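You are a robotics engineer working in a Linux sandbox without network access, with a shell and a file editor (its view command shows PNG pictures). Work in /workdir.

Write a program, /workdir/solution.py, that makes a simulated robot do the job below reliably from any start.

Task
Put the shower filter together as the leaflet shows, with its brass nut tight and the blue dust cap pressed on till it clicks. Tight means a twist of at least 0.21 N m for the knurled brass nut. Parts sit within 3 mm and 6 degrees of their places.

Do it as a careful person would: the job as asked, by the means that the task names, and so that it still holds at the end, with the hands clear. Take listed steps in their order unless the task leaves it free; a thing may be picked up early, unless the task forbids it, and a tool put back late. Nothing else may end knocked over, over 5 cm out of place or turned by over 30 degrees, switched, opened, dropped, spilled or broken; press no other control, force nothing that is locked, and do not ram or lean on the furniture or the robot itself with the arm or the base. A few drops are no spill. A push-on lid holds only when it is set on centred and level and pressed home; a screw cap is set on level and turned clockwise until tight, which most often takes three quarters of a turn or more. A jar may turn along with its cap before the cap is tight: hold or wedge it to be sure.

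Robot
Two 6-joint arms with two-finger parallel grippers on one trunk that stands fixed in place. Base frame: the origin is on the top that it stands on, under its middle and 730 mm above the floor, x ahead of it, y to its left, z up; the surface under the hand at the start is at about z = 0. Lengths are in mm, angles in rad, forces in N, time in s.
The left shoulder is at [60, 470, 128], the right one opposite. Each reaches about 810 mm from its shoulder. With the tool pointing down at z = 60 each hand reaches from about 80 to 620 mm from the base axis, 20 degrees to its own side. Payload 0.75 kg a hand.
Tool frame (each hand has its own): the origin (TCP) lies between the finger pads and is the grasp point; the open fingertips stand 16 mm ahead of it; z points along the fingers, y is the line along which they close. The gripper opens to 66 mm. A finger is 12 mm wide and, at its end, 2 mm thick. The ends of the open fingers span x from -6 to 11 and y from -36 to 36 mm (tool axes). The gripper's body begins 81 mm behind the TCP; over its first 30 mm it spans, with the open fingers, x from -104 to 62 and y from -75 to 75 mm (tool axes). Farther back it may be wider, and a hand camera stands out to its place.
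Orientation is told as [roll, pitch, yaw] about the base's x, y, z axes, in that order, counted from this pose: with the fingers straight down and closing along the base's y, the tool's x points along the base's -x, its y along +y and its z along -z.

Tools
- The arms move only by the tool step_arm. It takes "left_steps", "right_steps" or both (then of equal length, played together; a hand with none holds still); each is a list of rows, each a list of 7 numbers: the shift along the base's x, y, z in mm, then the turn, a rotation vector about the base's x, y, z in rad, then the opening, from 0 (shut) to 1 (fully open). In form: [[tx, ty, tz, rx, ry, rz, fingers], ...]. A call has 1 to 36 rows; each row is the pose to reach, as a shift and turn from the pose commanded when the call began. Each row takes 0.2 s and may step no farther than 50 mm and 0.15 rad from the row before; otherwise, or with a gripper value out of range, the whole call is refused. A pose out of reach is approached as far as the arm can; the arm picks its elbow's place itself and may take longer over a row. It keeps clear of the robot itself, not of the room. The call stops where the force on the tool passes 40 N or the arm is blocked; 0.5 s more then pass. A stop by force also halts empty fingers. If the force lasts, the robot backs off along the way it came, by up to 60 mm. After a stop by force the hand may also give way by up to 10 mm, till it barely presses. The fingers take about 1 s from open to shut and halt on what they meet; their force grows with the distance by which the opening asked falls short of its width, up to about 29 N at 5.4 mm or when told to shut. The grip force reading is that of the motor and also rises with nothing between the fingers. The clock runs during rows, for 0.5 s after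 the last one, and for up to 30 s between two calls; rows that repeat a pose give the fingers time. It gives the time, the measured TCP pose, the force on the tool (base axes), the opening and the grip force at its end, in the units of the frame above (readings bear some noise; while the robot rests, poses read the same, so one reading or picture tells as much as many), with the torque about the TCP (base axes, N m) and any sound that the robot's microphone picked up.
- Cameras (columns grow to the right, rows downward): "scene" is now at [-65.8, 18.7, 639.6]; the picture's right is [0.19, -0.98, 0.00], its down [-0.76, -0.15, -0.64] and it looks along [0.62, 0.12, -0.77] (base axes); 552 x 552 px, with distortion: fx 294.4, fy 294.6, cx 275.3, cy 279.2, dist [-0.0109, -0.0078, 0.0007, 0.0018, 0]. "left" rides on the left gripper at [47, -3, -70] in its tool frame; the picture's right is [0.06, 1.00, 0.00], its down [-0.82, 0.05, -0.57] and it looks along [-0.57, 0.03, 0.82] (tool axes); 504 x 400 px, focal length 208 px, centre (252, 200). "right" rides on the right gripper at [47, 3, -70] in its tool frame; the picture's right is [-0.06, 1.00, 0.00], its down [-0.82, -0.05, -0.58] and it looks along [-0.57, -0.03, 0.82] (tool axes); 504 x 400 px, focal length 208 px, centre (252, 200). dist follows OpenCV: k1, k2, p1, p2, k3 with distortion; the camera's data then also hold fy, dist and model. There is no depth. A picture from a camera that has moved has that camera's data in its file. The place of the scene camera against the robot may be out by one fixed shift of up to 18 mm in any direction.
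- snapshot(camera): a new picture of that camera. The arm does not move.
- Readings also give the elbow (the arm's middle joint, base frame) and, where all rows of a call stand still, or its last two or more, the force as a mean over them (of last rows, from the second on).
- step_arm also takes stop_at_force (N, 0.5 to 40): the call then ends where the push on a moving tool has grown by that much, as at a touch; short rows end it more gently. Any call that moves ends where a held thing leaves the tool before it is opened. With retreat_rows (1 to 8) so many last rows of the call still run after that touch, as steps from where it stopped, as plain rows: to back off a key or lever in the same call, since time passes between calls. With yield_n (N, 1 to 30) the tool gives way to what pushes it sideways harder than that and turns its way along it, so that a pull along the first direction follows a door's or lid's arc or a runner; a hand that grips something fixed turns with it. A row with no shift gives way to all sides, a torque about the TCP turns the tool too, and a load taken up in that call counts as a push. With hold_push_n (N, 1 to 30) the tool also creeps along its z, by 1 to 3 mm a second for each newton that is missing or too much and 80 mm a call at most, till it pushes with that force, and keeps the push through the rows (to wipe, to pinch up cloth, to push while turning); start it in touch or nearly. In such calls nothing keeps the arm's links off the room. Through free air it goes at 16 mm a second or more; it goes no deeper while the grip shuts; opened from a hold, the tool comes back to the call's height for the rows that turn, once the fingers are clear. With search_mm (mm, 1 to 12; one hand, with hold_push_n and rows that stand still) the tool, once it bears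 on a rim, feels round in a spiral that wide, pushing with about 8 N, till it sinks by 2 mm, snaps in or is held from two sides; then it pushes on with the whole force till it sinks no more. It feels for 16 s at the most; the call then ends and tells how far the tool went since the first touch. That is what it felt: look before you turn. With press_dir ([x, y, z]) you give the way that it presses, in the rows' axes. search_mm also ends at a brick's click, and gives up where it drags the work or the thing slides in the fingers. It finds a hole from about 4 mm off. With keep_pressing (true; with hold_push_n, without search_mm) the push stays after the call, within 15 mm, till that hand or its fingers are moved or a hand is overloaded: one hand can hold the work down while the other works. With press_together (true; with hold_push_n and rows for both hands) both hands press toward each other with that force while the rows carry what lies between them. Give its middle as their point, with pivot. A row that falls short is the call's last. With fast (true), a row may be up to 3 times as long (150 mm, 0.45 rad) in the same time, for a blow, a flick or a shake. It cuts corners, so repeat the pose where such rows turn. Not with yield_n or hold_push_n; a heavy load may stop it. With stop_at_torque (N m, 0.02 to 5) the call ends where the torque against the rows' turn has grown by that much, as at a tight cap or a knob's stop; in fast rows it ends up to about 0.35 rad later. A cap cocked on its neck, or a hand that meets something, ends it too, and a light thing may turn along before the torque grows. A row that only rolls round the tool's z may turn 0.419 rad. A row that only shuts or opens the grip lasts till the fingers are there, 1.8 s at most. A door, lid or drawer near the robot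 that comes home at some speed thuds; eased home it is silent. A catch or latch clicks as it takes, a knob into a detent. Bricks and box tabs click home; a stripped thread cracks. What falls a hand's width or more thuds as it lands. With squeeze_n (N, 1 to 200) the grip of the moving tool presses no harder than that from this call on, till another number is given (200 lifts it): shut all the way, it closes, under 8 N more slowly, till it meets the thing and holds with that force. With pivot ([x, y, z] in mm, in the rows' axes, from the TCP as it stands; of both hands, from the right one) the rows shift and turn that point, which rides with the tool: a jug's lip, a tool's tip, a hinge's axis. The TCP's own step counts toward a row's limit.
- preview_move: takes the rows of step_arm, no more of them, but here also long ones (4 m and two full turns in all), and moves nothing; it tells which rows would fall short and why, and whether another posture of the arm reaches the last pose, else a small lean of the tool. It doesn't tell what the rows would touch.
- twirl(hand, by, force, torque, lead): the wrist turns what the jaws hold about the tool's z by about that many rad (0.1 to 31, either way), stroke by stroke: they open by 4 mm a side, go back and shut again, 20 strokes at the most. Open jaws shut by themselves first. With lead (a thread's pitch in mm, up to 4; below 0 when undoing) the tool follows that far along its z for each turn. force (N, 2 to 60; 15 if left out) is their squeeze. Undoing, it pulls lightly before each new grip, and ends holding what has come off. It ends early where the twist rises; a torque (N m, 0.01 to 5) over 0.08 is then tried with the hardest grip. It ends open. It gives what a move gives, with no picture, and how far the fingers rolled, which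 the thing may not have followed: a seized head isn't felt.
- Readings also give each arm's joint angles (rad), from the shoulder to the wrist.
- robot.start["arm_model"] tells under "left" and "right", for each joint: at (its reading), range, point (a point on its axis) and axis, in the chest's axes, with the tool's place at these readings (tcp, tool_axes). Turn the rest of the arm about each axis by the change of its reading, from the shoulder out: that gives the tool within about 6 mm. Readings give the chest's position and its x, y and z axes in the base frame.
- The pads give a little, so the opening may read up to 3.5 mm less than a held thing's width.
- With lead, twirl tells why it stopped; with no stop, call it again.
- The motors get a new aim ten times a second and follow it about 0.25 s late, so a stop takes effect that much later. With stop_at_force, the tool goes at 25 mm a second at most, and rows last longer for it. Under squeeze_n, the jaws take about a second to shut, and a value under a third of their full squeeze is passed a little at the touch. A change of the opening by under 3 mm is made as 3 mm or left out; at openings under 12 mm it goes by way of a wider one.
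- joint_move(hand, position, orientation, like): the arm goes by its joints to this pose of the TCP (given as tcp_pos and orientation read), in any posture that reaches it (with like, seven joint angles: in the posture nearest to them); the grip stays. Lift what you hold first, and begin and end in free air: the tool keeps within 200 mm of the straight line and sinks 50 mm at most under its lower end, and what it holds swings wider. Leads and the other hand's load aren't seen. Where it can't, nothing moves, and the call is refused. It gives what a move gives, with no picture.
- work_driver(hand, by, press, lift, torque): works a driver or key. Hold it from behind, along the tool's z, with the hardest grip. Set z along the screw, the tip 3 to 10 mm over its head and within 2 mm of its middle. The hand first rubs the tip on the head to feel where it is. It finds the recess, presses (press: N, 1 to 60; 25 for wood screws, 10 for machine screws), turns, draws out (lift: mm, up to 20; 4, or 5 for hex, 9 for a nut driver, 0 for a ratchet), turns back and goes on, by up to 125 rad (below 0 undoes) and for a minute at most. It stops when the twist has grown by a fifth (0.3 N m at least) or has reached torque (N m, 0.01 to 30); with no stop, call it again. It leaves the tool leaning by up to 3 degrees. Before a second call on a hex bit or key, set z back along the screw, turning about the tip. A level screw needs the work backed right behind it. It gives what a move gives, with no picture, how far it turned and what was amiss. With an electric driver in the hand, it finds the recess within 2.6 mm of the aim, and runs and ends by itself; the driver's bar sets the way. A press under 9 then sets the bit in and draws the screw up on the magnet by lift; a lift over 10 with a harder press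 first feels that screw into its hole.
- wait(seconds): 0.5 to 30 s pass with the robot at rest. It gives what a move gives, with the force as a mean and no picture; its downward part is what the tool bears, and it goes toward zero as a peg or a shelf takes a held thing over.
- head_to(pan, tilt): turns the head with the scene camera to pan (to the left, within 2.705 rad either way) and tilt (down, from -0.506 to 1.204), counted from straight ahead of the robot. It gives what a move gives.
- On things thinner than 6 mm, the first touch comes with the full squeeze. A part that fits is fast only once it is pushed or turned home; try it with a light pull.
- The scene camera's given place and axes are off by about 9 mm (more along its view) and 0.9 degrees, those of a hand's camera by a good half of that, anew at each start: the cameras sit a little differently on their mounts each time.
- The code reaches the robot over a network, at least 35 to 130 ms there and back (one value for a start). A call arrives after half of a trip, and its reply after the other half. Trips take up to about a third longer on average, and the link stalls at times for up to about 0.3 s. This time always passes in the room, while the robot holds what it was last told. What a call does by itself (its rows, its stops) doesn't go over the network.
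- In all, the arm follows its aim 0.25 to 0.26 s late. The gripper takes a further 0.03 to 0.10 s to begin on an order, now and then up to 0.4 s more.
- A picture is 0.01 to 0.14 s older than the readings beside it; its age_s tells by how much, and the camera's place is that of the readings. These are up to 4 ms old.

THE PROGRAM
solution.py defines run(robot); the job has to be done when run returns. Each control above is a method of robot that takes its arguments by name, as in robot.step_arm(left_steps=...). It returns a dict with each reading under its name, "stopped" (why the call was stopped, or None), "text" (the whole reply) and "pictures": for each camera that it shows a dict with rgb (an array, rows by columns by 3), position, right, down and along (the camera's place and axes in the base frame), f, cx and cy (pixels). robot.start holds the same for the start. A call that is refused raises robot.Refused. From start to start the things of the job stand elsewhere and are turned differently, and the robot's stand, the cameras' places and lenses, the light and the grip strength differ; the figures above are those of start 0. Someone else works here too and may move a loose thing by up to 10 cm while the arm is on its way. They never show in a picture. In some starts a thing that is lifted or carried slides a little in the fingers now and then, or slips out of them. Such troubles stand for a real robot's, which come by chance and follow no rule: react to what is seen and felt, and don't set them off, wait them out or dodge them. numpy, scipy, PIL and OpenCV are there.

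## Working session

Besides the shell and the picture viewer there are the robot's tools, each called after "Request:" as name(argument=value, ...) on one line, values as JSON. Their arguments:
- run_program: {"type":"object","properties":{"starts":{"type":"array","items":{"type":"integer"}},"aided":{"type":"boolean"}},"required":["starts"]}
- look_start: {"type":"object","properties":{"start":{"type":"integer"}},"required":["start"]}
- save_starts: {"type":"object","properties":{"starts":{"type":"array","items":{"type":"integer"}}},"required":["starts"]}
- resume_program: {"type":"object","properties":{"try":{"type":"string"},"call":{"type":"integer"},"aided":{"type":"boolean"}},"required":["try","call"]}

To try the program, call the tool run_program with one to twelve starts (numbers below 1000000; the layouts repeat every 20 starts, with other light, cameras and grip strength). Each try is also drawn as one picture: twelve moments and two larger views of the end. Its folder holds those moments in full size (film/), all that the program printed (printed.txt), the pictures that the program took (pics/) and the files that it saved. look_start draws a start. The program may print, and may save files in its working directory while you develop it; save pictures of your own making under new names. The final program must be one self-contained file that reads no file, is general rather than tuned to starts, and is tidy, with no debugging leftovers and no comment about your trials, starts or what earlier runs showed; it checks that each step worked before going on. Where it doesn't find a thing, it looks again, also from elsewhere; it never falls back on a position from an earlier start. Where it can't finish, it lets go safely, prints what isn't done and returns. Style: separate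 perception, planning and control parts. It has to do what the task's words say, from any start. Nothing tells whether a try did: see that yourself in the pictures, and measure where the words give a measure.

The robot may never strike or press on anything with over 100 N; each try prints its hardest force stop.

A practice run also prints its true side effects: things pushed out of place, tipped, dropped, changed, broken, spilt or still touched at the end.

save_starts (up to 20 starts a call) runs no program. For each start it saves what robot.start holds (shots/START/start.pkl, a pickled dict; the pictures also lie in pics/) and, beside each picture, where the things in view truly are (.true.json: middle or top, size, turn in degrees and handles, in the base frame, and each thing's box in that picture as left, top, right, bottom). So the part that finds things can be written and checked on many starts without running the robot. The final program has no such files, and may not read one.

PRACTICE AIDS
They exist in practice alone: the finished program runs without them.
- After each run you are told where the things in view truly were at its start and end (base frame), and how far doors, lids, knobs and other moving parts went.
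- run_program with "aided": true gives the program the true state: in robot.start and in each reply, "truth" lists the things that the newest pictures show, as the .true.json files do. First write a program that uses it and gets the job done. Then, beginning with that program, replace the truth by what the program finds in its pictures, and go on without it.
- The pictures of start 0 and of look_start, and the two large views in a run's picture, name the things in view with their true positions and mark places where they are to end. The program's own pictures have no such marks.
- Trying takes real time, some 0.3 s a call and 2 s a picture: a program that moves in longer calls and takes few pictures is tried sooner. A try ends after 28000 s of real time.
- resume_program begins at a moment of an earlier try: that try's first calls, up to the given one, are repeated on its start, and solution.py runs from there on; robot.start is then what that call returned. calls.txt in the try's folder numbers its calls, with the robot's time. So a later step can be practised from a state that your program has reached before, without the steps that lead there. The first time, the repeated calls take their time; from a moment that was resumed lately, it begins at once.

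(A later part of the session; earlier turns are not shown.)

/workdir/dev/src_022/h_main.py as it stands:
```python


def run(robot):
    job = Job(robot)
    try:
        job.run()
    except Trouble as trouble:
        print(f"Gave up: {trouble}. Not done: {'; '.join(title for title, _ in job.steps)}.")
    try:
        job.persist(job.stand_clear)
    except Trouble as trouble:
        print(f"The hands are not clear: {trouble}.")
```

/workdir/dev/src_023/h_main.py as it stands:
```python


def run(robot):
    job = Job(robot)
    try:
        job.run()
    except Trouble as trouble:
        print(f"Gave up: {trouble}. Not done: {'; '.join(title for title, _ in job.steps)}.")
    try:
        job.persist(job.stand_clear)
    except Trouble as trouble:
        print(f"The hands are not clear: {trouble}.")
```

```bash
cd /workdir && cat src/f_control.py src/h_main.py
```

```text
# ----------------------------------------------------------------------------------------
# Control
# ----------------------------------------------------------------------------------------

GRIP_FORCE = 20


class Lag:
    """Learns by how much a command has to lead an arm's joints: a linear Kalman filter.

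    The unknowns, six of each: the error in the pose that the robot is thought to aim at, and
    each joint's constant sag, its sag under gravity, and the half width of its friction.
    """

    MEAN = np.r_[np.zeros(6), np.array([0, 5, -5, 0, 0, 0, 0, -15, 10, 0, -10, 0, 3, 17, 8, 3, 3, 3]) * 1e-3]
    SIGMA = np.r_[3, 3, 7, 0, 0, 0, np.array([3, 12, 12, 6, 8, 4, 0, 20, 15, 10, 10, 0, 1.5, 5, 4, 1.5, 2, 2]) * 1e-3]
    DRIFT = np.r_[1, 1, 1, 0, 0, 0, np.array([1, 4, 4, 1.5, 3, 2]) * 1e-3]      # of aim and sag, in a long move
    WANDER = np.r_[0.1, 0.1, 0.1, 0, 0, 0, np.full(6, 3e-4)]                    # and in any move

    def __init__(self):
        self.mean, self.covariance = self.MEAN.copy(), np.diag(self.SIGMA ** 2)

    @staticmethod
    def effects(joints, way):
        tool, motions = joint_motions(joints)
        at_tool, at_hand = (adjoint(pose_of(-point)) @ motions for point in place(tool, np.outer([0, -110], Z)))
        return np.hstack([np.linalg.inv(at_tool), np.eye(6), np.diag(-at_hand[2] / 400), np.diag(way)])

    def lead(self, joints, way=np.zeros(6)):
        return self.effects(joints, way) @ self.mean

    def learn(self, joints, way, miss, travel):
        """Takes in how far moving joints fell short and resting ones crept; returns the correction of the aim."""
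        creep = np.clip(1.5 * miss, -0.004, 0.004) * (way == 0) * (abs(miss) > 8e-4)
        self.covariance[:12, :12] += np.diag(self.DRIFT ** 2 * min(travel, 1) + self.WANDER ** 2)
        self.covariance[6:12, 6:12] += np.diag(creep ** 2)
        telling = (way != 0) | (creep != 0)
        miss = np.where(way == 0, creep + miss - np.clip(miss, -0.008, 0.008), miss)[telling]
        effects = self.effects(joints, way)[telling]
        spread = effects @ self.covariance @ effects.T + 0.002 ** 2 * np.eye(len(effects))
        spread *= max(1, miss @ np.linalg.solve(spread, miss) / 60)
        gain = self.covariance @ effects.T @ np.linalg.inv(spread)
        self.mean += gain @ miss
        self.covariance -= gain @ effects @ self.covariance
        error, self.mean[:6] = self.mean[:6].copy(), 0
        return error


class Arm:
    """Moves one arm by joint angles, making up for its sag and for its joints' friction."""

    JITTER = np.array([1.5, 4, 5, 1.5, 1.5, 1.5]) * 1e-3
    MAX_ROWS = 36

    def __init__(self, robot, world, side):
        self.robot, self.world, self.side = robot, world, side
        self.opening, self.reading, self.lag, self.sounds = 1.0, robot.start, Lag(), ""
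        self.aim = shifted(TOOL_DOWN, np.add(robot.start[side + "_tcp_pos"], 4 * Z))

    @property
    def joints(self):
        return self.world.joints(self.side)

    @property
    def tool(self):
        return self.world.tool(self.side)

    def send(self, rows, aim, **options):
        """Runs rows of shifts and turns; raises Trouble if they are cut short or the load is lost."""
        world, side, load = self.world, self.side, self.world.held[self.side]
        steps = [[*map(float, row), self.opening] for row in rows]
        try:
            self.reading = reading = self.robot.step_arm(**{side + "_steps": steps}, **options)
        except self.robot.Refused as refusal:
            raise Trouble(f"the {side} arm refused to move ({refusal})") from refusal
        world.note(reading)
        self.sounds += str(reading.get("heard", ""))
        self.aim = aim
        stop = reading["stopped"] or "out of reach" * ("out of reach" in reading["text"])
        if stop:
            self.rebase()
        if load and not SHAPES[load].fills(world.gaps[side]):
            world.release(side)
            raise Trouble(f"the {load} slipped out of the {side} hand")
        if stop:
            raise Stopped(f"the {side} arm was stopped ({stop})")

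    def rebase(self):
        """The robot has changed its aim by itself: it now lies near the measured pose."""
        self.aim = self.world.shoulders[self.side] @ link_poses(self.joints)[-1]
        self.lag.covariance[:6, :6] += np.diag([5, 5, 9, 0.02, 0.02, 0.02]) ** 2

    def play(self, commands, **options):
        """Commands these joint angles in turn, with rows in between where a step is too long."""
        aims, goals = [], self.world.shoulders[self.side] @ link_poses(np.array(commands))[-1]
        for start, end in itertools.pairwise([self.aim, *goals]):
            motion = motion_between(start, end)
            count = int(max(length(motion[:3]) / 45, length(motion[3:]) / 0.148)) + 1
            aims += list(start @ moved(np.outer(np.arange(1, count + 1) / count, motion)))
        for first in range(0, len(aims), self.MAX_ROWS):
            batch = aims[first:first + self.MAX_ROWS]
            rows = [[*(aim - self.aim)[:3, 3], *turn_of(aim @ inverse(self.aim))] for aim in batch]
            self.send(rows, batch[-1], **options)

    def follow(self, path, learn=True, **options):
        """Runs through the joint angles, leading each joint by its friction, and ends at ease."""
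        start, way, ways = self.joints, np.zeros(6), []
        for step in np.diff([start, *path], axis=0):
            way = np.where(abs(step) > 3e-4, np.sign(step), way)
            ways.append(way)
        stations = [(start, 0.8 * ways[0]), *zip(path, ways), (path[-1], way), (path[-1], 0 * way)]
        self.play([joints + self.lag.lead(joints, way) for joints, way in stations], **options)
        if learn:
            error = self.lag.learn(path[-1], way, path[-1] - self.joints, abs(path[-1] - start).max())
            self.aim = pose_of(self.aim[:3, 3] - error[:3], turn_of(pose_of(turn=-error[3:]) @ self.aim))

    def travel(self, waypoints):
        """Goes through the waypoints, straight in joint angles, easing in and out of each leg."""
        path = []
        for start, end in itertools.pairwise([self.joints, *waypoints]):
            tools = link_poses(np.linspace(start, end, 9))[-1]
            steps = np.array([motion_between(*pair) for pair in itertools.pairwise(tools)])
            count = int(8 * max(length(steps[:, :3]).max() / 26, length(steps[:, 3:]).max() / 0.1)) + 3
            pace = np.minimum(np.minimum(np.arange(count) + 1, count - np.arange(count)), 2)
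            path += list(start + np.outer(np.cumsum(pace) / pace.sum(), end - start))
        self.follow(np.array(path))

    def line(self, tool, step=8.0, learn=True):
        """Goes straight to the pose, by that many mm a row."""
        start = self.tool
        motion = motion_between(start, tool)
        count = int(max(length(motion[:3]) / step, length(motion[3:]) / 0.08)) + 1
        path = self.world.joints_at(self.side, start @ moved(np.outer(np.arange(1, count + 1) / count, motion)))
        if not (joint_room(path) > -0.2).all():
            raise Trouble(f"the {self.side} arm can't reach its goal")
        self.follow(path, learn)

    def dip(self, depth):
        """Lowers the tool by the shoulder alone, so that no other joint's friction sways it."""
        count = int(abs(depth) / 3) + 1
        self.follow(np.linspace(self.joints, dipped(self.joints, depth), count + 1)[1:], learn=False)

    def roll(self, angle, **options):
        """Turns the last joint to that angle."""
        count = int(abs(angle - self.joints[5]) / 0.14) + 1
        self.follow(np.linspace(self.joints, [*self.joints[:5], angle], count + 1)[1:], learn=False, **options)

    def wring(self, angle, torque):
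        """Rolls to that angle, but only until the twist has grown by torque; tells whether it did."""
        try:
            self.roll(angle, stop_at_torque=torque)
        except Stopped:
            if "torque" not in str(self.reading["stopped"]):
                raise
            return True
        return False

    def settle(self, goal, frame=np.eye(4), tolerance=(0.4, 0.4, 1.0, 0.015, 0.015, 0.04)):
        """Brings a frame that rides on the tool to the goal, with as few joints as will do."""
        weights = 1 / np.array(tolerance)
        subsets = np.array(list(itertools.product([0, 1], repeat=6))[1:])
        for attempt in range(7):
            error = motion_between(goal, self.tool @ frame) * weights
            if error @ error < (1.5 if attempt < 3 else 3):
                break
            flange, motions = joint_motions(self.joints + self.world.belief.values[self.side, "joints"])
            effects = weights[:, None] * (adjoint(inverse(flange @ frame)) @ motions) * subsets[:, None]
            pulls = error @ effects
            steps = -np.linalg.solve(effects.swapaxes(1, 2) @ effects + np.eye(6) / 0.05 ** 2, pulls[..., None])[..., 0]
            cost = (pulls * steps).sum(1) + ((effects * self.JITTER) ** 2).sum((1, 2))
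            step = steps[cost.argmin()]
            self.follow([self.joints + step * min(1, 0.06 / abs(step).max())])

    def grip(self, gap, force=GRIP_FORCE):
        """Opens or shuts the fingers."""
        self.opening = gap / FULL_GAP
        self.send(np.zeros((2, 6)), self.aim, squeeze_n=force)

    def press(self, force, keep=False):
        """Pushes down on what the fingertips touch; with keep, until the arm next moves.

        The shoulder gives most, so a push along its arc is one that doesn't shove sideways.
        """
        before, after = (link_poses(dipped(self.joints, depth))[-1][:3, 3] for depth in (0, 1))
        self.send(np.zeros((12, 6)), self.aim, hold_push_n=force, press_dir=unit(after - before).tolist(),
                  keep_pressing=keep)
        self.rebase()

    @property
    def twist(self):
        """The torque, in N m, against a clockwise turn of the tool that points down."""
        return self.reading[self.side + "_torque"][2]


def run(robot):
    job = Job(robot)
    try:
        job.run()
    except MISHAPS as trouble:
        print(f"Gave up: {trouble}. Not done: {'; '.join(title for title, _ in job.steps)}.")
    try:
        job.persist(job.stand_clear)
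    except MISHAPS as trouble:
        print(f"The hands are not clear: {trouble}.")
```

```bash
cd /workdir && cat src/g_job.py
```

```text
# ----------------------------------------------------------------------------------------
# The job
# ----------------------------------------------------------------------------------------

ATTEMPTS = 8
HEAD_POSES = (0.0, 0.95), (0.6, 0.9), (-0.6, 0.9)
SWEEP = np.array([(320, 130, 0), (320, 400, 0), (170, 200, 0), (480, 250, 0)])
NUDGES = 1.1 * np.array([0 * X, 0 * X, X, -X, Y, -Y])      # aims beside the post's axis, for one try each
BASE_PUSH, HARDEST_GRIP, CAP_PUSHES = 18, 200, (12, 17, 22, 26, 30)

# Twists in N m: where the nut begins to bite, and what it has to bear twice over. That is the
# 0.21 that count as tight, with room for the wrist's friction and the reading's noise.
BITING, TIGHT = 0.17, 0.31
SHORT_STROKE = 0.06 * np.arange(1, 11)


class Rig:
    """The two arms with their cameras: gets about, and finds things."""

    def __init__(self, robot):
        self.robot, self.world = robot, World(robot)
        self.planner = Planner(self.world)
        self.arms = {side: Arm(robot, self.world, side) for side in SIDES}

    def go(self, side, joints):
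        if not abs(joints - self.world.joints(side)).max() < 0.03:
            self.arms[side].travel(self.planner.route(side, joints))

    def reach(self, side, tool):
        """Brings the tool to that pose, with the other arm out of the way."""
        self.park(other_side(side))
        self.go(side, self.world.joints_at(side, tool))

    def parked(self, side):
        return abs(self.world.joints(side) - self.planner.parking(side)).max() < 0.1

    def park(self, *sides):
        for side in itertools.filterfalse(self.parked, sides):
            try:
                self.go(side, self.planner.parking(side))
            except Blocked:
                for first in (other_side(side), side):
                    self.go(first, self.planner.parking(first))

    def rise(self, side):
        """Lifts the hand clear: straight up as far as the arm reaches, and then by the shoulder."""
        arm, (lift, straight) = self.arms[side], self.planner.way_up(side)
        if straight > 2:
            arm.line(shifted(arm.tool, straight * Z), 12)
        if lift > straight + 2:
            arm.dip(straight - lift)

    def look(self, side, anew=None, slack=None):
        return self.world.snapshot(side).review(anew, slack)

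    def confirm(self, sides, *names):
        """Looks with these hands; raises Trouble unless the base and the parts are about where they were."""
        before, seen = self.world.pose(BASE), set()
        for side in sides:
            # From the hand that holds it, too little of the clear sleeve shows to overrule the other hand.
            seen |= self.look(side, slack=dict.fromkeys(seen & {SLEEVE}))
        if not seen & {BASE, *self.world.stack}:
            self.world.studied.discard(BASE)
            raise Trouble("the base doesn't show where it should be")
        for name in names:
            if name not in seen:
                raise Trouble(f"the {name} doesn't show where it should be")
        change = motion_between(before, self.world.pose(BASE))
        if length(change[:3]) > 20 or length(change[3:]) > 0.35:
            raise Trouble("the base has been moved")

    def view(self, side, point, distance):
        """Points the hand's camera at that point; tells whether it could."""
        tool = self.planner.viewpoint(side, point, distance)
        if tool is not None:
            self.reach(side, tool)
        return tool is not None

    def watch(self, side):
        """Points the hand's camera at the post from aside; tells whether it could."""
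        joints = self.planner.lookout(side)
        if joints is None:
            return False
        if not self.world.held[side] and self.world.gaps[side] < 55:
            self.arms[side].grip(FULL_GAP)
        try:
            self.go(side, joints)
        except Blocked:
            return False
        return True

    def study(self, name, side):
        """Looks at a thing from close by; tells whether it was made out."""
        if name == BASE:
            self.park(other_side(side))
            return self.watch(side) and BASE in self.look(side)
        return self.view(side, self.world.centre(name), 150) and name in self.look(side, anew=name)

    def sightings(self, name):
        """Looks for a thing from ever new places, and yields each time that it seems to show."""
        if name in self.world.located:
            yield
        for pan, tilt in HEAD_POSES:
            self.park(*SIDES)
            self.world.turn_head(pan, tilt)
            if self.world.snapshot("scene").find(name):
                yield
        for side, spot in itertools.product(SIDES, SWEEP):
            spot = spot * [1, np.sign(self.world.shoulders[side][1, 3]), 1]
            if self.view(side, spot, 200) and self.world.snapshot(side).find(name):
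                yield

    def locate(self, name):
        """Makes sure that a hand's camera has made the thing out."""
        if name in self.world.studied:
            return
        for _ in self.sightings(name):
            if any(self.study(name, side) for side in self.world.sides_near(name)):
                return
            self.world.lose(name)
        raise Trouble(f"the {name} is nowhere to be seen")

    def survey(self):
        """Finds all things with the head's camera, then lets the hands' cameras look closer."""
        world = self.world
        for side in SIDES:
            Sight(world, side, self.robot.start["pictures"][side]).set_camera()
            self.arms[side].travel([self.planner.parking(side)])
        sight = world.snapshot("scene")
        for name in SHAPES:
            sight.find(name)
        self.locate(BASE)
        for side in world.sides_near(BASE):
            if side != world.sides_near(BASE)[0]:
                self.study(BASE, side)
            for name in SEATS:
                if name in world.located - world.studied and world.sides_near(name)[0] == side:
                    self.study(name, side)

    def from_above(self):
        return sorted(SIDES, key=lambda side: -self.world.tool(side)[2, 3])

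    def withdraw(self):
        """Lets go of all that isn't carried and lifts the hands clear, the higher one first."""
        for side in self.from_above():
            if not self.arms[side].opening and not self.world.held[side]:
                self.arms[side].grip(min(self.world.gaps[side] + 14, FULL_GAP))
            self.rise(side)


class Job(Rig):
    """The assembly. Each step checks its outcome and raises Trouble if that is amiss."""

    def __init__(self, robot):
        super().__init__(robot)
        self.twists = [0.0, 0.0]
        self.steps = [("find the parts", self.survey),
                      *((f"put the {name} on", partial(self.mount, name)) for name in SEATS if name != CAP),
                      ("tighten the nut", self.tighten),
                      ("let go of the nut", self.stand_clear),
                      ("press the cap on", self.press_cap)]

    def run(self):
        """Works through the steps; those that are left in the list are not done."""
        while self.steps:
            self.persist(self.steps[0][1])
            del self.steps[0]

    def persist(self, step):
        for attempt in range(ATTEMPTS):
            try:
                if attempt:
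                    self.withdraw()
                return step()
            except MISHAPS:
                if attempt == ATTEMPTS - 1:
                    raise

    def stand_clear(self):
        """Sets down what is still carried and takes both arms away from the work."""
        for side, name in self.world.held.items():
            if name:
                self.set_down(name, side, self.planner.resting_place(name, side))
        self.withdraw()
        self.park(*self.from_above())

    # Taking and placing

    def fetch(self, name):
        """Takes the part from the table, or off the post; returns the hand that has it."""
        world, shape = self.world, SHAPES[name]
        self.locate(name)
        pick = self.planner.pick(name)
        if not pick:
            world.lose(name)
            raise Trouble(f"neither hand can take the {name} where it is")
        side, arm = pick.side, self.arms[pick.side]
        arm.grip(open_gap(shape))
        self.reach(side, shifted(pick.tool, HOVER * Z))
        on_table = world.belief.parents[name] is None
        for lift, anew in ((18, name if on_table else None), (0, None)):
            if name not in self.look(side, anew, {name: SHOVED}):
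                world.studied.discard(name)
                raise Trouble(f"the {name} doesn't show where it was")
            if not pick.adjust(shape, world.pose(name)) or not self.planner.allows(name, pick):
                raise Trouble(f"the {name} lies otherwise than it seemed")
            arm.line(shifted(pick.tool, lift * Z), 6)
            arm.settle(shifted(pick.tool, lift * Z), tolerance=(1, 0.8, 0.8 + lift / 15, 0.03, 0.03, 0.06))
        arm.grip(0)
        if not shape.fills(world.gaps[side]):
            raise Trouble(f"the fingers missed the {name}")
        world.take(name, side, pick.frame)
        self.rise(side)
        self.look(side)
        return side

    def set_down(self, name, side, pose):
        world, arm = self.world, self.arms[side]
        self.reach(side, shifted(pose, HOVER * Z) @ world.grip(name))
        self.look(side)
        arm.line(shifted(pose, 7 * Z) @ world.grip(name), 6)
        arm.settle(shifted(pose, Z), inverse(world.grip(name)), (2, 2, 0.7, 0.03, 0.03, 0.1))
        world.release(side)
        arm.grip(open_gap(SHAPES[name]))
        arm.line(shifted(arm.tool, HOVER * Z))
        self.look(side, anew=name)

    def mount(self, name):
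        """Brings the part from wherever it is to its seat on the base."""
        world = self.world
        self.locate(BASE)
        if name in world.at_post and self.seated(name, world.sides_near(BASE)):
            return
        for _ in range(3):
            side = world.holder(name) or self.fetch(name)
            frame, cost = self.planner.seating(name, side, world.grip(name))
            if np.isfinite(cost):
                self.thread(name, side, frame)
                if not self.seated(name, [other_side(side), side]):
                    raise Trouble(f"the {name} doesn't sit on its seat")
                return
            self.set_down(name, side, self.planner.resting_place(name, side))
        raise Trouble(f"no grip takes the {name} to the post")

    def align(self, name, eyes, frame, mouth, nudge):
        """Brings the held part by sight to where a dip of the shoulder takes it into the mouth."""
        world, arm = self.world, self.arms[self.world.holder(name)]

        def poised(least, most):
            entering = world.joints_at(arm.side, world.on_post(frame, mouth) @ pose_of(nudge) @ world.grip(name))
            gap = np.clip(world.from_post(name)[2] - mouth, least, most)
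            return world.links_at(arm.side, dipped(entering, -gap))[-1] @ inverse(world.grip(name))

        play = 2 if name == SLEEVE else 1
        if world.from_post(name)[2] > mouth + 20:
            arm.line(poised(7, 7) @ world.grip(name), 5)
        for _ in range(5):
            if length(motion_between(poised(4, 7), world.pose(name))[3:5]) > 0.13:
                raise Trouble(f"the {name} has slid in the fingers")
            arm.settle(poised(4, 7), inverse(world.grip(name)), (0.3 * play, 0.3 * play, 2, 0.02, 0.02, 0.5))
            world.loosen(name, 0.2 * GRIPPED)
            self.confirm(eyes, name)
            if length((poised(0, 20) - world.pose(name))[:2, 3]) < 0.55 * play:
                return

    def enter(self, name, eyes, frame, mouth):
        """Takes the held part over a mouth; where it bears on the rim, lifts it and aims anew."""
        world, arm = self.world, self.arms[self.world.holder(name)]
        inside = (mouth + max(mouth - 8, SEATS[name])) / 2
        for nudge in NUDGES:
            self.align(name, eyes, frame, mouth, nudge)
            arm.dip(world.from_post(name)[2] - inside + 5)
            world.loosen(name, 0.5 * GRIPPED)
            self.confirm(eyes)
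            if world.from_post(name)[2] < inside and length(world.from_post(name)[:2]) < 3:
                return
            arm.dip(world.from_post(name)[2] - mouth - 6)
            world.loosen(name, 0.5 * GRIPPED)
            world.loosen(BASE, JOLTED)
            self.confirm(eyes, name)
        raise Trouble(f"the {name} doesn't slide on")

    def thread(self, name, side, frame):
        """Slides the held part, turned like the frame, down the post and lets it go."""
        world, arm, other = self.world, self.arms[side], other_side(side)
        self.reach(side, world.on_post(frame, ENTRY) @ world.grip(name))
        eyes = [other] * self.watch(other) + [side]
        self.confirm(eyes, name)
        for mouth in MOUTHS.get(name, [POST_HEIGHT]):
            self.enter(name, eyes, frame, mouth)
        height = self.planner.release_height(name, side, frame)
        if height < world.from_post(name)[2] - 1.5:
            arm.line(world.on_post(frame, height) @ world.grip(name), learn=False)
        world.release(side)
        arm.grip(open_gap(SHAPES[name]))
        self.rise(side)

    def seated(self, name, sides):
        """Looks with one hand after the other; tells whether the part is seen to sit on its seat."""
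        world = self.world
        world.loosen(BASE, JOLTED)
        for side in sides:
            if self.watch(side) and world.snapshot(side).find_on_post(name):
                above = world.from_post(name)[2] - SEATS[name]
                if above < -5:      # a nut that is upside down slides past the thread
                    world.put(name, world.pose(name) @ SHAPES[name].upended, THREADED, BASE)
                elif above < 2.2:
                    world.stack.append(name)
                if not 2.2 <= above < 6:
                    return name in world.stack
            self.park(side)
        return False

    # The nut and the cap

    def hold_base(self, side):
        """Pins the base's plate to the table with the fingertips of that hand."""
        world, arm = self.world, self.arms[side]
        tool, gap = self.planner.holding(side)
        arm.grip(max(gap, NUT_GAP))
        self.reach(side, shifted(world.pose(BASE) @ tool, 25 * Z) @ pose_of(-25 * Z))
        self.confirm([side])
        arm.grip(gap)
        arm.line(shifted(world.pose(BASE) @ tool, 5 * Z), 6)
        arm.settle(shifted(world.pose(BASE) @ tool, 4 * Z), tolerance=(1.5, 1.5, 1.5, 0.03, 0.03, 0.02))
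        arm.line(world.pose(BASE) @ tool, 2, learn=False)
        arm.press(BASE_PUSH, keep=True)

    def grip_nut(self, side, aside):
        """Takes hold of the nut, that far along the pads from the wrist's axis; returns its way left to go."""
        world, arm = self.world, self.arms[side]
        for _ in range(3):
            world.loosen(BASE, JOLTED)
            world.loosen(NUT, [0, 0, 2, 0, 0, 0])
            self.confirm([side], NUT)
            way_left = world.from_post(NUT)[2] - NUT_TIGHT_HEIGHT
            height = NUT_TIGHT_HEIGHT + NUT_GRIP + max(way_left - 2.5, 0)
            goal = world.on_post(arm.tool @ TOOL_DOWN, height) @ TOOL_DOWN @ pose_of(-aside * X)
            if length((goal - arm.tool)[:3, 3]) < 6:
                break
            arm.line(goal, 4)
        arm.settle(goal, tolerance=(0.45, 0.45, 1.1, 0.015, 0.015, 1))
        arm.grip(0, HARDEST_GRIP)
        if not SHAPES[NUT].fills(world.gaps[side]):
            raise Trouble("the fingers missed the nut")
        return way_left

    def spin_nut(self, side, last):
        """One long stroke, near the seat in small steps; tells whether the nut bit on the way."""
        arm = self.arms[side]
        near_seat = self.grip_nut(side, 0.7) < 2.2
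        start, count = arm.tool, 1 + near_seat * int((last - arm.joints[5]) / 0.25)
        for angle in np.linspace(arm.joints[5], last, count + 1)[1:]:
            if arm.wring(angle, BITING) or arm.twist > BITING or length((arm.tool - start)[:2, 3]) > 2.5:
                return True
        return False

    def pull_nut(self, side):
        """One short stroke in tiny steps that notes the twists; tells whether the nut bites.

        Under load the nut rolls along the pads, so it is taken in their middle.
        """
        arm, twists = self.arms[side], []
        way_left = self.grip_nut(side, PAD[0])
        start = arm.tool
        for angle in arm.joints[5] + SHORT_STROKE:
            arm.roll(angle)
            twists.append(arm.twist)
            if arm.twist > TIGHT and way_left > 2.5:
                raise Trouble(f"the nut sticks {way_left:.0f} mm above its seat")
            self.twists.append(arm.twist)
            if self.tight() or length((arm.tool - start)[:2, 3]) > 2.2:
                break
        return max(twists) > 0.8 * BITING

    def tight(self):
        return sorted(self.twists)[-2] > TIGHT

    def screw_down(self, side, first, last):
        """Turns the nut, stroke by stroke between those angles of the wrist, until it is tight."""
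        arm, biting = self.arms[side], False
        for _ in range(int(10 * 2 * np.pi / (last - first)) + 10):
            biting = self.pull_nut(side) if biting else self.spin_nut(side, last)
            arm.grip(NUT_GAP)
            if self.tight():
                return
            if not biting or arm.joints[5] + SHORT_STROKE[-1] > last:
                arm.roll(first)
        raise Trouble("the nut doesn't get tight")

    def tighten(self):
        world = self.world
        self.locate(BASE)
        side = self.planner.turning()
        self.hold_base(other_side(side))
        first, last = self.planner.stroke(side)
        self.arms[side].grip(NUT_GAP)
        above = world.joints_at(side, world.pose(BASE) @ pose_of((SEATS[NUT] + NUT_GRIP + 12) * Z) @ TOOL_DOWN)
        self.go(side, np.r_[above[:5], first])
        self.screw_down(side, first, last)
        print(f"The nut is tight: it bore a twist of {max(self.twists):.2f} N m.")

    def press_cap(self):
        world = self.world
        self.mount(CAP)
        side, tool = self.planner.pressing()
        arm = self.arms[side]
        if not self.clicked():
            arm.grip(NUT_GAP)
            self.reach(side, shifted(world.pose(BASE) @ tool, 18 * Z))
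            self.confirm([side], CAP)
            arm.grip(0)
            arm.line(shifted(world.pose(BASE) @ tool, 5 * Z), 3)
            arm.settle(shifted(world.pose(BASE) @ tool, 4 * Z), tolerance=(0.8, 0.8, 1, 0.03, 0.03, 1))
            arm.line(world.pose(BASE) @ tool, 2, learn=False)
            for force in CAP_PUSHES:
                if not self.clicked():
                    arm.press(force)
            arm.line(shifted(arm.tool, 30 * Z))
            arm.grip(NUT_GAP)
        if not self.clicked():
            raise Trouble("the cap doesn't click")
        if not self.seated(CAP, [side, other_side(side)]):
            raise Trouble("the cap doesn't sit on its seat")
        print("The cap has clicked home.")

    def clicked(self):
        return any(word in arm.sounds for arm in self.arms.values() for word in ("snap", "click"))
```

```bash
cd /workdir && cat src/[a-h]_*.py > solution.py && python3 -c "import solution" && md5sum solution.py && cp solution.py dev/final_034.py && grep -nE "open\(|pickle|truth|np\.load|imread|np\.save|imwrite" solution.py; ls runs | tail -15
```

```text
23b7032d436e9252d97a1995dc7de3d1  solution.py
032_start62
032_start68
032_start69
033_start1063
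033_start1064
033_start1065
033_start1066
033_start1067
033_start1070
033_start1071
033_start1072
033_start1073
033_start1074
033_start1075
033_start1076
```

Request:
run_program(starts=[2017,2018,2019,2020,2021,2022,2025,2028,2029,2031,2033,2036])

```text
start 2017: the program ran to its end; ended at 854 s after 396 calls; force stops 0; side effects: none; picture: runs/034_start2017/film.png
truly, at the start (base frame, mm): filter base middle [376.0, 54.0, 83.0], turned 149.0 degrees; sieve disc middle [282.0, 370.0, 13.0], turned -154.0 degrees; white felt cartridge middle [439.0, 243.0, 16.0], turned 19.0 degrees; black carbon cartridge middle [263.0, 266.0, 20.0], turned -60.0 degrees; orange mineral cartridge middle [344.0, 218.0, 20.0], turned 2.0 degrees; clear filter sleeve middle [453.0, -344.0, 51.0], turned -173.0 degrees; chrome filter top middle [342.0, -161.0, 18.0], turned -158.0 degrees; knurled brass nut middle [260.0, -161.0, 12.0], turned 108.0 degrees; blue dust cap middle [308.0, -257.0, 16.0], turned -67.0 degrees; housing board middle [335.0, -251.0, 4.0], turned -82.0 degrees; cartridge board middle [324.0, 292.0, 4.0], turned -90.0 degrees; shower filter leaflet middle [604.0, 28.0, 133.0], turned -89.0 degrees
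truly, at the end (base frame, mm): filter base middle [377.0, 53.0, 83.0], turned 150.0 degrees; white felt cartridge middle [380.0, 51.0, 61.0], turned -30.0 degrees; black carbon cartridge middle [380.0, 51.0, 85.0], turned 175.0 degrees; orange mineral cartridge middle [380.0, 51.0, 109.0], turned -128.0 degrees; clear filter sleeve middle [379.0, 52.0, 81.0], turned -115.0 degrees; chrome filter top middle [380.0, 52.0, 133.0], turned 78.0 degrees; knurled brass nut middle [296.0, -38.0, 6.0], turned 119.0 degrees; blue dust cap middle [310.0, -259.0, 16.0], turned -66.0 degrees; cartridge board middle [324.0, 292.0, 4.0], turned -90.0 degrees; housing board middle [336.0, -253.0, 4.0], turned -81.0 degrees
Gave up: the brass nut doesn't show where it should be. Not done: put the brass nut on; tighten the nut; let go of the nut; press the cap on.

start 2018: the program ran to its end; ended at 1169 s after 536 calls; force stops 0; side effects: none; picture: runs/034_start2018/film.png
truly, at the start (base frame, mm): filter base middle [229.0, 46.0, 83.0], turned -147.0 degrees; sieve disc middle [331.0, 454.0, 13.0], turned 27.0 degrees; white felt cartridge middle [298.0, 271.0, 20.0], turned 76.0 degrees; black carbon cartridge middle [227.0, 418.0, 20.0], turned 19.0 degrees; orange mineral cartridge middle [373.0, 217.0, 12.0], turned 39.0 degrees; clear filter sleeve middle [390.0, -264.0, 51.0], turned -158.0 degrees; chrome filter top middle [340.0, -109.0, 18.0], turned -163.0 degrees; knurled brass nut middle [220.0, -138.0, 14.0], turned 25.0 degrees; blue dust cap middle [151.0, -228.0, 8.0], turned -37.0 degrees; housing board middle [289.0, -185.0, 4.0], turned -106.0 degrees; shower filter leaflet middle [556.0, 54.0, 133.0], turned -90.0 degrees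; cartridge board middle [281.0, 360.0, 4.0], turned -85.0 degrees
truly, at the end (base frame, mm): filter base middle [231.0, 47.0, 83.0], turned -148.0 degrees; sieve disc middle [234.0, 49.0, 44.0], turned -39.0 degrees; white felt cartridge middle [233.0, 49.0, 61.0], turned 40.0 degrees; black carbon cartridge middle [233.0, 49.0, 85.0], turned -70.0 degrees; orange mineral cartridge middle [233.0, 48.0, 109.0], turned 7.0 degrees; clear filter sleeve middle [233.0, 48.0, 81.0], turned -96.0 degrees; chrome filter top middle [233.0, 48.0, 132.0], turned -148.0 degrees; knurled brass nut middle [233.0, 48.0, 148.0], turned -5.0 degrees; blue dust cap middle [233.0, 48.0, 165.0], turned -140.0 degrees; cartridge board middle [281.0, 360.0, 4.0], turned -85.0 degrees; housing board middle [289.0, -185.0, 4.0], turned -106.0 degrees
The nut is tight: it bore a twist of 0.34 N m.
The cap has clicked home.

start 2019: the program ran to its end; ended at 1259 s after 631 calls; force stops 0; side effects: none; picture: runs/034_start2019/film.png
truly, at the start (base frame, mm): filter base middle [228.0, 67.0, 83.0], turned -105.0 degrees; sieve disc middle [201.0, 301.0, 13.0], turned -54.0 degrees; white felt cartridge middle [184.0, 202.0, 20.0], turned -119.0 degrees; black carbon cartridge middle [214.0, 394.0, 12.0], turned 20.0 degrees; orange mineral cartridge middle [347.0, 180.0, 12.0], turned -111.0 degrees; clear filter sleeve middle [341.0, -264.0, 55.0], turned -95.0 degrees; chrome filter top middle [312.0, -106.0, 15.0], turned 172.0 degrees; knurled brass nut middle [333.0, -352.0, 6.0], turned -166.0 degrees; blue dust cap middle [92.0, -227.0, 8.0], turned 44.0 degrees; cartridge board middle [239.0, 276.0, 4.0], turned -75.0 degrees; shower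 filter leaflet middle [492.0, 7.0, 133.0], turned -91.0 degrees; housing board middle [273.0, -209.0, 4.0], turned -95.0 degrees
truly, at the end (base frame, mm): filter base middle [230.0, 68.0, 83.0], turned -109.0 degrees; sieve disc middle [231.0, 70.0, 44.0], turned -45.0 degrees; white felt cartridge middle [231.0, 70.0, 61.0], turned -133.0 degrees; black carbon cartridge middle [231.0, 71.0, 85.0], turned 8.0 degrees; orange mineral cartridge middle [231.0, 71.0, 109.0], turned -135.0 degrees; clear filter sleeve middle [231.0, 71.0, 81.0], turned -64.0 degrees; chrome filter top middle [231.0, 71.0, 132.0], turned -166.0 degrees; knurled brass nut middle [231.0, 71.0, 148.0], turned -138.0 degrees; blue dust cap middle [231.0, 71.0, 165.0], turned -121.0 degrees; cartridge board middle [239.0, 276.0, 4.0], turned -75.0 degrees; housing board middle [273.0, -209.0, 4.0], turned -95.0 degrees
The nut is tight: it bore a twist of 0.40 N m.
The cap has clicked home.

start 2020: the program ran to its end; ended at 1219 s after 558 calls; force stops 0; side effects: none; picture: runs/034_start2020/film.png
truly, at the start (base frame, mm): filter base middle [277.0, 132.0, 83.0], turned -42.0 degrees; sieve disc middle [346.0, 417.0, 13.0], turned -20.0 degrees; white felt cartridge middle [252.0, 271.0, 12.0], turned 4.0 degrees; black carbon cartridge middle [304.0, 503.0, 20.0], turned 168.0 degrees; orange mineral cartridge middle [372.0, 339.0, 20.0], turned 165.0 degrees; clear filter sleeve middle [438.0, -222.0, 51.0], turned 45.0 degrees; chrome filter top middle [391.0, -18.0, 18.0], turned -18.0 degrees; knurled brass nut middle [259.0, -46.0, 14.0], turned -64.0 degrees; blue dust cap middle [318.0, -247.0, 8.0], turned -60.0 degrees; housing board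 middle [338.0, -113.0, 4.0], turned -81.0 degrees; cartridge board middle [324.0, 420.0, 4.0], turned -103.0 degrees; shower filter leaflet middle [586.0, 103.0, 133.0], turned -97.0 degrees
truly, at the end (base frame, mm): filter base middle [366.0, 153.0, 83.0], turned -31.0 degrees; sieve disc middle [363.0, 154.0, 44.0], turned -58.0 degrees; white felt cartridge middle [363.0, 154.0, 61.0], turned 1.0 degrees; black carbon cartridge middle [363.0, 154.0, 85.0], turned 121.0 degrees; orange mineral cartridge middle [363.0, 154.0, 109.0], turned 141.0 degrees; clear filter sleeve middle [363.0, 155.0, 81.0], turned 67.0 degrees; chrome filter top middle [362.0, 155.0, 132.0], turned 11.0 degrees; knurled brass nut middle [363.0, 154.0, 148.0], turned -101.0 degrees; blue dust cap middle [363.0, 154.0, 165.0], turned -140.0 degrees; cartridge board middle [324.0, 420.0, 4.0], turned -103.0 degrees; housing board middle [338.0, -113.0, 4.0], turned -81.0 degrees
The nut is tight: it bore a twist of 0.42 N m.
The cap has clicked home.

start 2021: the program ran to its end; ended at 1317 s after 692 calls; force stops 1, the hardest at 40 N; side effects: none; picture: runs/034_start2021/film.png
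truly, at the start (base frame, mm): filter base middle [335.0, 15.0, 83.0], turned -131.0 degrees; sieve disc middle [343.0, 330.0, 13.0], turned -118.0 degrees; white felt cartridge middle [271.0, 177.0, 12.0], turned 13.0 degrees; black carbon cartridge middle [253.0, 369.0, 20.0], turned 173.0 degrees; orange mineral cartridge middle [398.0, 214.0, 20.0], turned 94.0 degrees; clear filter sleeve middle [333.0, -162.0, 55.0], turned 140.0 degrees; chrome filter top middle [430.0, -118.0, 14.0], turned 159.0 degrees; knurled brass nut middle [454.0, -213.0, 6.0], turned 124.0 degrees; blue dust cap middle [217.0, -249.0, 8.0], turned -94.0 degrees; housing board middle [335.0, -230.0, 4.0], turned -90.0 degrees; cartridge board middle [323.0, 298.0, 4.0], turned -96.0 degrees; shower filter leaflet middle [592.0, 74.0, 133.0], turned -90.0 degrees
truly, at the end (base frame, mm): filter base middle [335.0, 16.0, 83.0], turned -130.0 degrees; sieve disc middle [337.0, 19.0, 44.0], turned -140.0 degrees; white felt cartridge middle [337.0, 19.0, 61.0], turned 24.0 degrees; black carbon cartridge middle [337.0, 18.0, 85.0], turned -164.0 degrees; orange mineral cartridge middle [337.0, 18.0, 109.0], turned 83.0 degrees; clear filter sleeve middle [337.0, 19.0, 81.0], turned 166.0 degrees; chrome filter top middle [337.0, 19.0, 132.0], turned 120.0 degrees; knurled brass nut middle [337.0, 18.0, 148.0], turned 162.0 degrees; blue dust cap middle [337.0, 18.0, 165.0], turned -72.0 degrees; cartridge board middle [323.0, 298.0, 4.0], turned -96.0 degrees; housing board middle [335.0, -230.0, 4.0], turned -90.0 degrees
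The nut is tight: it bore a twist of 0.45 N m.
The cap has clicked home.

start 2022: the program ran to its end; ended at 1229 s after 574 calls; force stops 1, the hardest at 40 N; side effects: none; picture: runs/034_start2022/film.png
truly, at the start (base frame, mm): filter base middle [376.0, 46.0, 83.0], turned 99.0 degrees; sieve disc middle [384.0, 391.0, 13.0], turned -148.0 degrees; white felt cartridge middle [269.0, 247.0, 20.0], turned -36.0 degrees; black carbon cartridge middle [257.0, 342.0, 20.0], turned -155.0 degrees; orange mineral cartridge middle [407.0, 234.0, 20.0], turned 37.0 degrees; clear filter sleeve middle [391.0, -401.0, 27.0], turned -174.0 degrees; chrome filter top middle [249.0, -191.0, 18.0], turned 9.0 degrees; knurled brass nut middle [363.0, -107.0, 6.0], turned 163.0 degrees; blue dust cap middle [194.0, -271.0, 8.0], turned -7.0 degrees; housing board middle [334.0, -250.0, 4.0], turned -87.0 degrees; cartridge board middle [332.0, 323.0, 4.0], turned -87.0 degrees; shower filter leaflet middle [616.0, 24.0, 133.0], turned -91.0 degrees
truly, at the end (base frame, mm): filter base middle [377.0, 45.0, 83.0], turned 100.0 degrees; sieve disc middle [378.0, 42.0, 44.0], turned 168.0 degrees; white felt cartridge middle [377.0, 42.0, 61.0], turned -44.0 degrees; black carbon cartridge middle [377.0, 42.0, 85.0], turned -166.0 degrees; orange mineral cartridge middle [377.0, 43.0, 109.0], turned 52.0 degrees; clear filter sleeve middle [376.0, 42.0, 81.0], turned 124.0 degrees; chrome filter top middle [376.0, 42.0, 132.0], turned 18.0 degrees; knurled brass nut middle [377.0, 42.0, 148.0], turned 15.0 degrees; blue dust cap middle [377.0, 42.0, 165.0], turned -131.0 degrees; cartridge board middle [332.0, 323.0, 4.0], turned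 -87.0 degrees; housing board middle [334.0, -250.0, 4.0], turned -87.0 degrees
The nut is tight: it bore a twist of 0.41 N m.
The cap has clicked home.

start 2025: the program ran to its end; ended at 1220 s after 564 calls; force stops 0; side effects: none; picture: runs/034_start2025/film.png
truly, at the start (base frame, mm): filter base middle [314.0, 119.0, 83.0], turned -77.0 degrees; sieve disc middle [257.0, 444.0, 11.0], turned 124.0 degrees; white felt cartridge middle [359.0, 282.0, 20.0], turned 53.0 degrees; black carbon cartridge middle [263.0, 367.0, 20.0], turned -36.0 degrees; orange mineral cartridge middle [264.0, 237.0, 18.0], turned -43.0 degrees; clear filter sleeve middle [400.0, -275.0, 51.0], turned 77.0 degrees; chrome filter top middle [390.0, -57.0, 14.0], turned -156.0 degrees; knurled brass nut middle [278.0, -298.0, 6.0], turned -20.0 degrees; blue dust cap middle [118.0, -260.0, 8.0], turned -142.0 degrees; housing board middle [284.0, -161.0, 4.0], turned -93.0 degrees; shower filter leaflet middle [545.0, 102.0, 133.0], turned -89.0 degrees; cartridge board middle [285.0, 340.0, 4.0], turned -90.0 degrees
truly, at the end (base frame, mm): filter base middle [315.0, 121.0, 83.0], turned -76.0 degrees; sieve disc middle [314.0, 123.0, 44.0], turned -1.0 degrees; white felt cartridge middle [315.0, 123.0, 61.0], turned 41.0 degrees; black carbon cartridge middle [314.0, 124.0, 85.0], turned -58.0 degrees; orange mineral cartridge middle [314.0, 123.0, 109.0], turned -1.0 degrees; clear filter sleeve middle [314.0, 124.0, 81.0], turned 163.0 degrees; chrome filter top middle [313.0, 124.0, 132.0], turned -146.0 degrees; knurled brass nut middle [314.0, 123.0, 148.0], turned -146.0 degrees; blue dust cap middle [314.0, 123.0, 165.0],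 turned -55.0 degrees; cartridge board middle [285.0, 340.0, 4.0], turned -90.0 degrees; housing board middle [284.0, -161.0, 4.0], turned -93.0 degrees
The nut is tight: it bore a twist of 0.41 N m.
The cap has clicked home.

start 2028: the program ran to its end; ended at 1190 s after 516 calls; force stops 0; side effects: none; picture: runs/034_start2028/film.png
truly, at the start (base frame, mm): filter base middle [179.0, -6.0, 83.0], turned 13.0 degrees; sieve disc middle [225.0, 271.0, 13.0], turned -177.0 degrees; white felt cartridge middle [188.0, 184.0, 20.0], turned -58.0 degrees; black carbon cartridge middle [195.0, 366.0, 17.0], turned 101.0 degrees; orange mineral cartridge middle [73.0, 185.0, 16.0], turned -63.0 degrees; clear filter sleeve middle [63.0, -112.0, 51.0], turned -61.0 degrees; chrome filter top middle [254.0, -230.0, 18.0], turned -111.0 degrees; knurled brass nut middle [225.0, -350.0, 6.0], turned -159.0 degrees; blue dust cap middle [63.0, -342.0, 8.0], turned 37.0 degrees; shower filter leaflet middle [454.0, 44.0, 133.0], turned -87.0 degrees; housing board middle [188.0, -218.0, 4.0], turned -88.0 degrees; cartridge board middle [182.0, 255.0, 4.0], turned -86.0 degrees
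truly, at the end (base frame, mm): filter base middle [180.0, -4.0, 83.0], turned 15.0 degrees; sieve disc middle [177.0, -4.0, 44.0], turned 168.0 degrees; white felt cartridge middle [177.0, -4.0, 61.0], turned -113.0 degrees; black carbon cartridge middle [177.0, -4.0, 85.0], turned 4.0 degrees; orange mineral cartridge middle [177.0, -4.0, 109.0], turned 40.0 degrees; clear filter sleeve middle [177.0, -5.0, 81.0], turned -152.0 degrees; chrome filter top middle [178.0, -4.0, 132.0], turned -63.0 degrees; knurled brass nut middle [177.0, -4.0, 148.0], turned -78.0 degrees; blue dust cap middle [177.0, -4.0, 165.0], turned -61.0 degrees; cartridge board middle [182.0, 255.0, 4.0], turned -86.0 degrees; housing board middle [188.0, -218.0, 4.0], turned -88.0 degrees
The nut is tight: it bore a twist of 0.36 N m.
The cap has clicked home.

start 2029: the program ran to its end; ended at 1207 s after 572 calls; force stops 0; side effects: none; picture: runs/034_start2029/film.png
truly, at the start (base frame, mm): filter base middle [237.0, -12.0, 83.0], turned 105.0 degrees; sieve disc middle [251.0, 391.0, 13.0], turned -12.0 degrees; white felt cartridge middle [314.0, 204.0, 17.0], turned 172.0 degrees; black carbon cartridge middle [169.0, 294.0, 20.0], turned 168.0 degrees; orange mineral cartridge middle [330.0, 305.0, 20.0], turned 96.0 degrees; clear filter sleeve middle [357.0, -332.0, 51.0], turned -2.0 degrees; chrome filter top middle [160.0, -208.0, 18.0], turned 62.0 degrees; knurled brass nut middle [269.0, -105.0, 6.0], turned -80.0 degrees; blue dust cap middle [214.0, -311.0, 16.0], turned 40.0 degrees; shower filter leaflet middle [513.0, 51.0, 133.0], turned -89.0 degrees; cartridge board middle [255.0, 295.0, 4.0], turned -70.0 degrees; housing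 board middle [229.0, -239.0, 4.0], turned -88.0 degrees
truly, at the end (base frame, mm): filter base middle [237.0, -12.0, 83.0], turned 108.0 degrees; sieve disc middle [238.0, -16.0, 44.0], turned -61.0 degrees; white felt cartridge middle [239.0, -16.0, 61.0], turned 169.0 degrees; black carbon cartridge middle [239.0, -15.0, 85.0], turned 121.0 degrees; orange mineral cartridge middle [238.0, -15.0, 109.0], turned 59.0 degrees; clear filter sleeve middle [239.0, -15.0, 81.0], turned 72.0 degrees; chrome filter top middle [238.0, -16.0, 132.0], turned 52.0 degrees; knurled brass nut middle [238.0, -15.0, 148.0], turned 0.0 degrees; blue dust cap middle [238.0, -15.0, 165.0], turned 58.0 degrees; cartridge board middle [255.0, 295.0, 4.0], turned -70.0 degrees; housing board middle [229.0, -239.0, 4.0], turned -88.0 degrees
The nut is tight: it bore a twist of 0.39 N m.
The cap has clicked home.

start 2031: the program ran to its end; ended at 1460 s after 726 calls; force stops 0; side effects: none; picture: runs/034_start2031/film.png
truly, at the start (base frame, mm): filter base middle [389.0, 66.0, 83.0], turned -128.0 degrees; sieve disc middle [383.0, 365.0, 13.0], turned -58.0 degrees; white felt cartridge middle [348.0, 220.0, 17.0], turned -14.0 degrees; black carbon cartridge middle [303.0, 406.0, 20.0], turned -135.0 degrees; orange mineral cartridge middle [239.0, 227.0, 16.0], turned 98.0 degrees; clear filter sleeve middle [400.0, -362.0, 51.0], turned -173.0 degrees; chrome filter top middle [223.0, -158.0, 10.0], turned 28.0 degrees; knurled brass nut middle [435.0, -111.0, 6.0], turned -109.0 degrees; blue dust cap middle [252.0, -229.0, 16.0], turned 56.0 degrees; housing board middle [345.0, -240.0, 4.0], turned -93.0 degrees; cartridge board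 middle [315.0, 333.0, 4.0], turned -95.0 degrees; shower filter leaflet middle [592.0, 38.0, 133.0], turned -83.0 degrees
truly, at the end (base frame, mm): filter base middle [390.0, 66.0, 83.0], turned -126.0 degrees; sieve disc middle [392.0, 68.0, 44.0], turned -170.0 degrees; white felt cartridge middle [393.0, 69.0, 61.0], turned 31.0 degrees; black carbon cartridge middle [392.0, 69.0, 85.0], turned -69.0 degrees; orange mineral cartridge middle [392.0, 68.0, 109.0], turned -139.0 degrees; clear filter sleeve middle [393.0, 68.0, 81.0], turned -36.0 degrees; chrome filter top middle [393.0, 68.0, 132.0], turned -74.0 degrees; knurled brass nut middle [392.0, 68.0, 148.0], turned 153.0 degrees; blue dust cap middle [392.0, 68.0, 165.0], turned 178.0 degrees; cartridge board middle [315.0, 333.0, 4.0], turned -95.0 degrees; housing board middle [345.0, -240.0, 4.0], turned -93.0 degrees
The nut is tight: it bore a twist of 0.38 N m.
The cap has clicked home.

start 2033: the program ran to its end; ended at 1067 s after 483 calls; force stops 0; side effects: none; picture: runs/034_start2033/film.png
truly, at the start (base frame, mm): filter base middle [215.0, 108.0, 83.0], turned 60.0 degrees; sieve disc middle [325.0, 438.0, 12.0], turned 96.0 degrees; white felt cartridge middle [272.0, 237.0, 18.0], turned 28.0 degrees; black carbon cartridge middle [210.0, 389.0, 20.0], turned 115.0 degrees; orange mineral cartridge middle [184.0, 225.0, 12.0], turned -146.0 degrees; clear filter sleeve middle [257.0, -99.0, 55.0], turned -93.0 degrees; chrome filter top middle [369.0, -147.0, 18.0], turned 178.0 degrees; knurled brass nut middle [408.0, -237.0, 6.0], turned 164.0 degrees; blue dust cap middle [215.0, -269.0, 16.0], turned -176.0 degrees; housing board middle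 [285.0, -180.0, 4.0], turned -90.0 degrees; cartridge board middle [291.0, 341.0, 4.0], turned -91.0 degrees; shower filter leaflet middle [567.0, 117.0, 133.0], turned -91.0 degrees
truly, at the end (base frame, mm): filter base middle [215.0, 109.0, 83.0], turned 60.0 degrees; sieve disc middle [214.0, 106.0, 44.0], turned -73.0 degrees; white felt cartridge middle [214.0, 106.0, 61.0], turned 62.0 degrees; black carbon cartridge middle [213.0, 106.0, 85.0], turned 106.0 degrees; orange mineral cartridge middle [213.0, 107.0, 109.0], turned -102.0 degrees; clear filter sleeve middle [213.0, 106.0, 81.0], turned -89.0 degrees; chrome filter top middle [214.0, 106.0, 132.0], turned -169.0 degrees; knurled brass nut middle [214.0, 106.0, 148.0], turned 36.0 degrees; blue dust cap middle [214.0, 106.0, 165.0], turned 155.0 degrees; cartridge board middle [291.0, 341.0, 4.0], turned -91.0 degrees; housing board middle [285.0, -180.0, 4.0], turned -90.0 degrees
The nut is tight: it bore a twist of 0.43 N m.
The cap has clicked home.

start 2036: the program ran to its end; ended at 1306 s after 636 calls; force stops 0; side effects: none; picture: runs/034_start2036/film.png
truly, at the start (base frame, mm): filter base middle [249.0, -51.0, 83.0], turned 111.0 degrees; sieve disc middle [275.0, 328.0, 13.0], turned 45.0 degrees; white felt cartridge middle [356.0, 268.0, 20.0], turned -102.0 degrees; black carbon cartridge middle [167.0, 272.0, 20.0], turned 3.0 degrees; orange mineral cartridge middle [295.0, 184.0, 20.0], turned -176.0 degrees; clear filter sleeve middle [248.0, -352.0, 51.0], turned -87.0 degrees; chrome filter top middle [359.0, -167.0, 16.0], turned -93.0 degrees; knurled brass nut middle [114.0, -137.0, 6.0], turned 74.0 degrees; blue dust cap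 middle [98.0, -248.0, 8.0], turned -103.0 degrees; housing board middle [252.0, -229.0, 4.0], turned -94.0 degrees; shower filter leaflet middle [515.0, 6.0, 133.0], turned -88.0 degrees; cartridge board middle [262.0, 257.0, 4.0], turned -76.0 degrees
truly, at the end (base frame, mm): filter base middle [250.0, -49.0, 83.0], turned 110.0 degrees; sieve disc middle [251.0, -52.0, 44.0], turned 9.0 degrees; white felt cartridge middle [251.0, -52.0, 61.0], turned -139.0 degrees; black carbon cartridge middle [251.0, -52.0, 85.0], turned -6.0 degrees; orange mineral cartridge middle [250.0, -52.0, 109.0], turned 166.0 degrees; clear filter sleeve middle [250.0, -52.0, 81.0], turned -40.0 degrees; chrome filter top middle [251.0, -52.0, 132.0], turned -173.0 degrees; knurled brass nut middle [251.0, -52.0, 148.0], turned 56.0 degrees; blue dust cap middle [251.0, -52.0, 165.0], turned -115.0 degrees; cartridge board middle [262.0, 257.0, 4.0], turned -76.0 degrees; housing board middle [252.0, -229.0, 4.0], turned -94.0 degrees
The nut is tight: it bore a twist of 0.40 N m.
The cap has clicked home.
```

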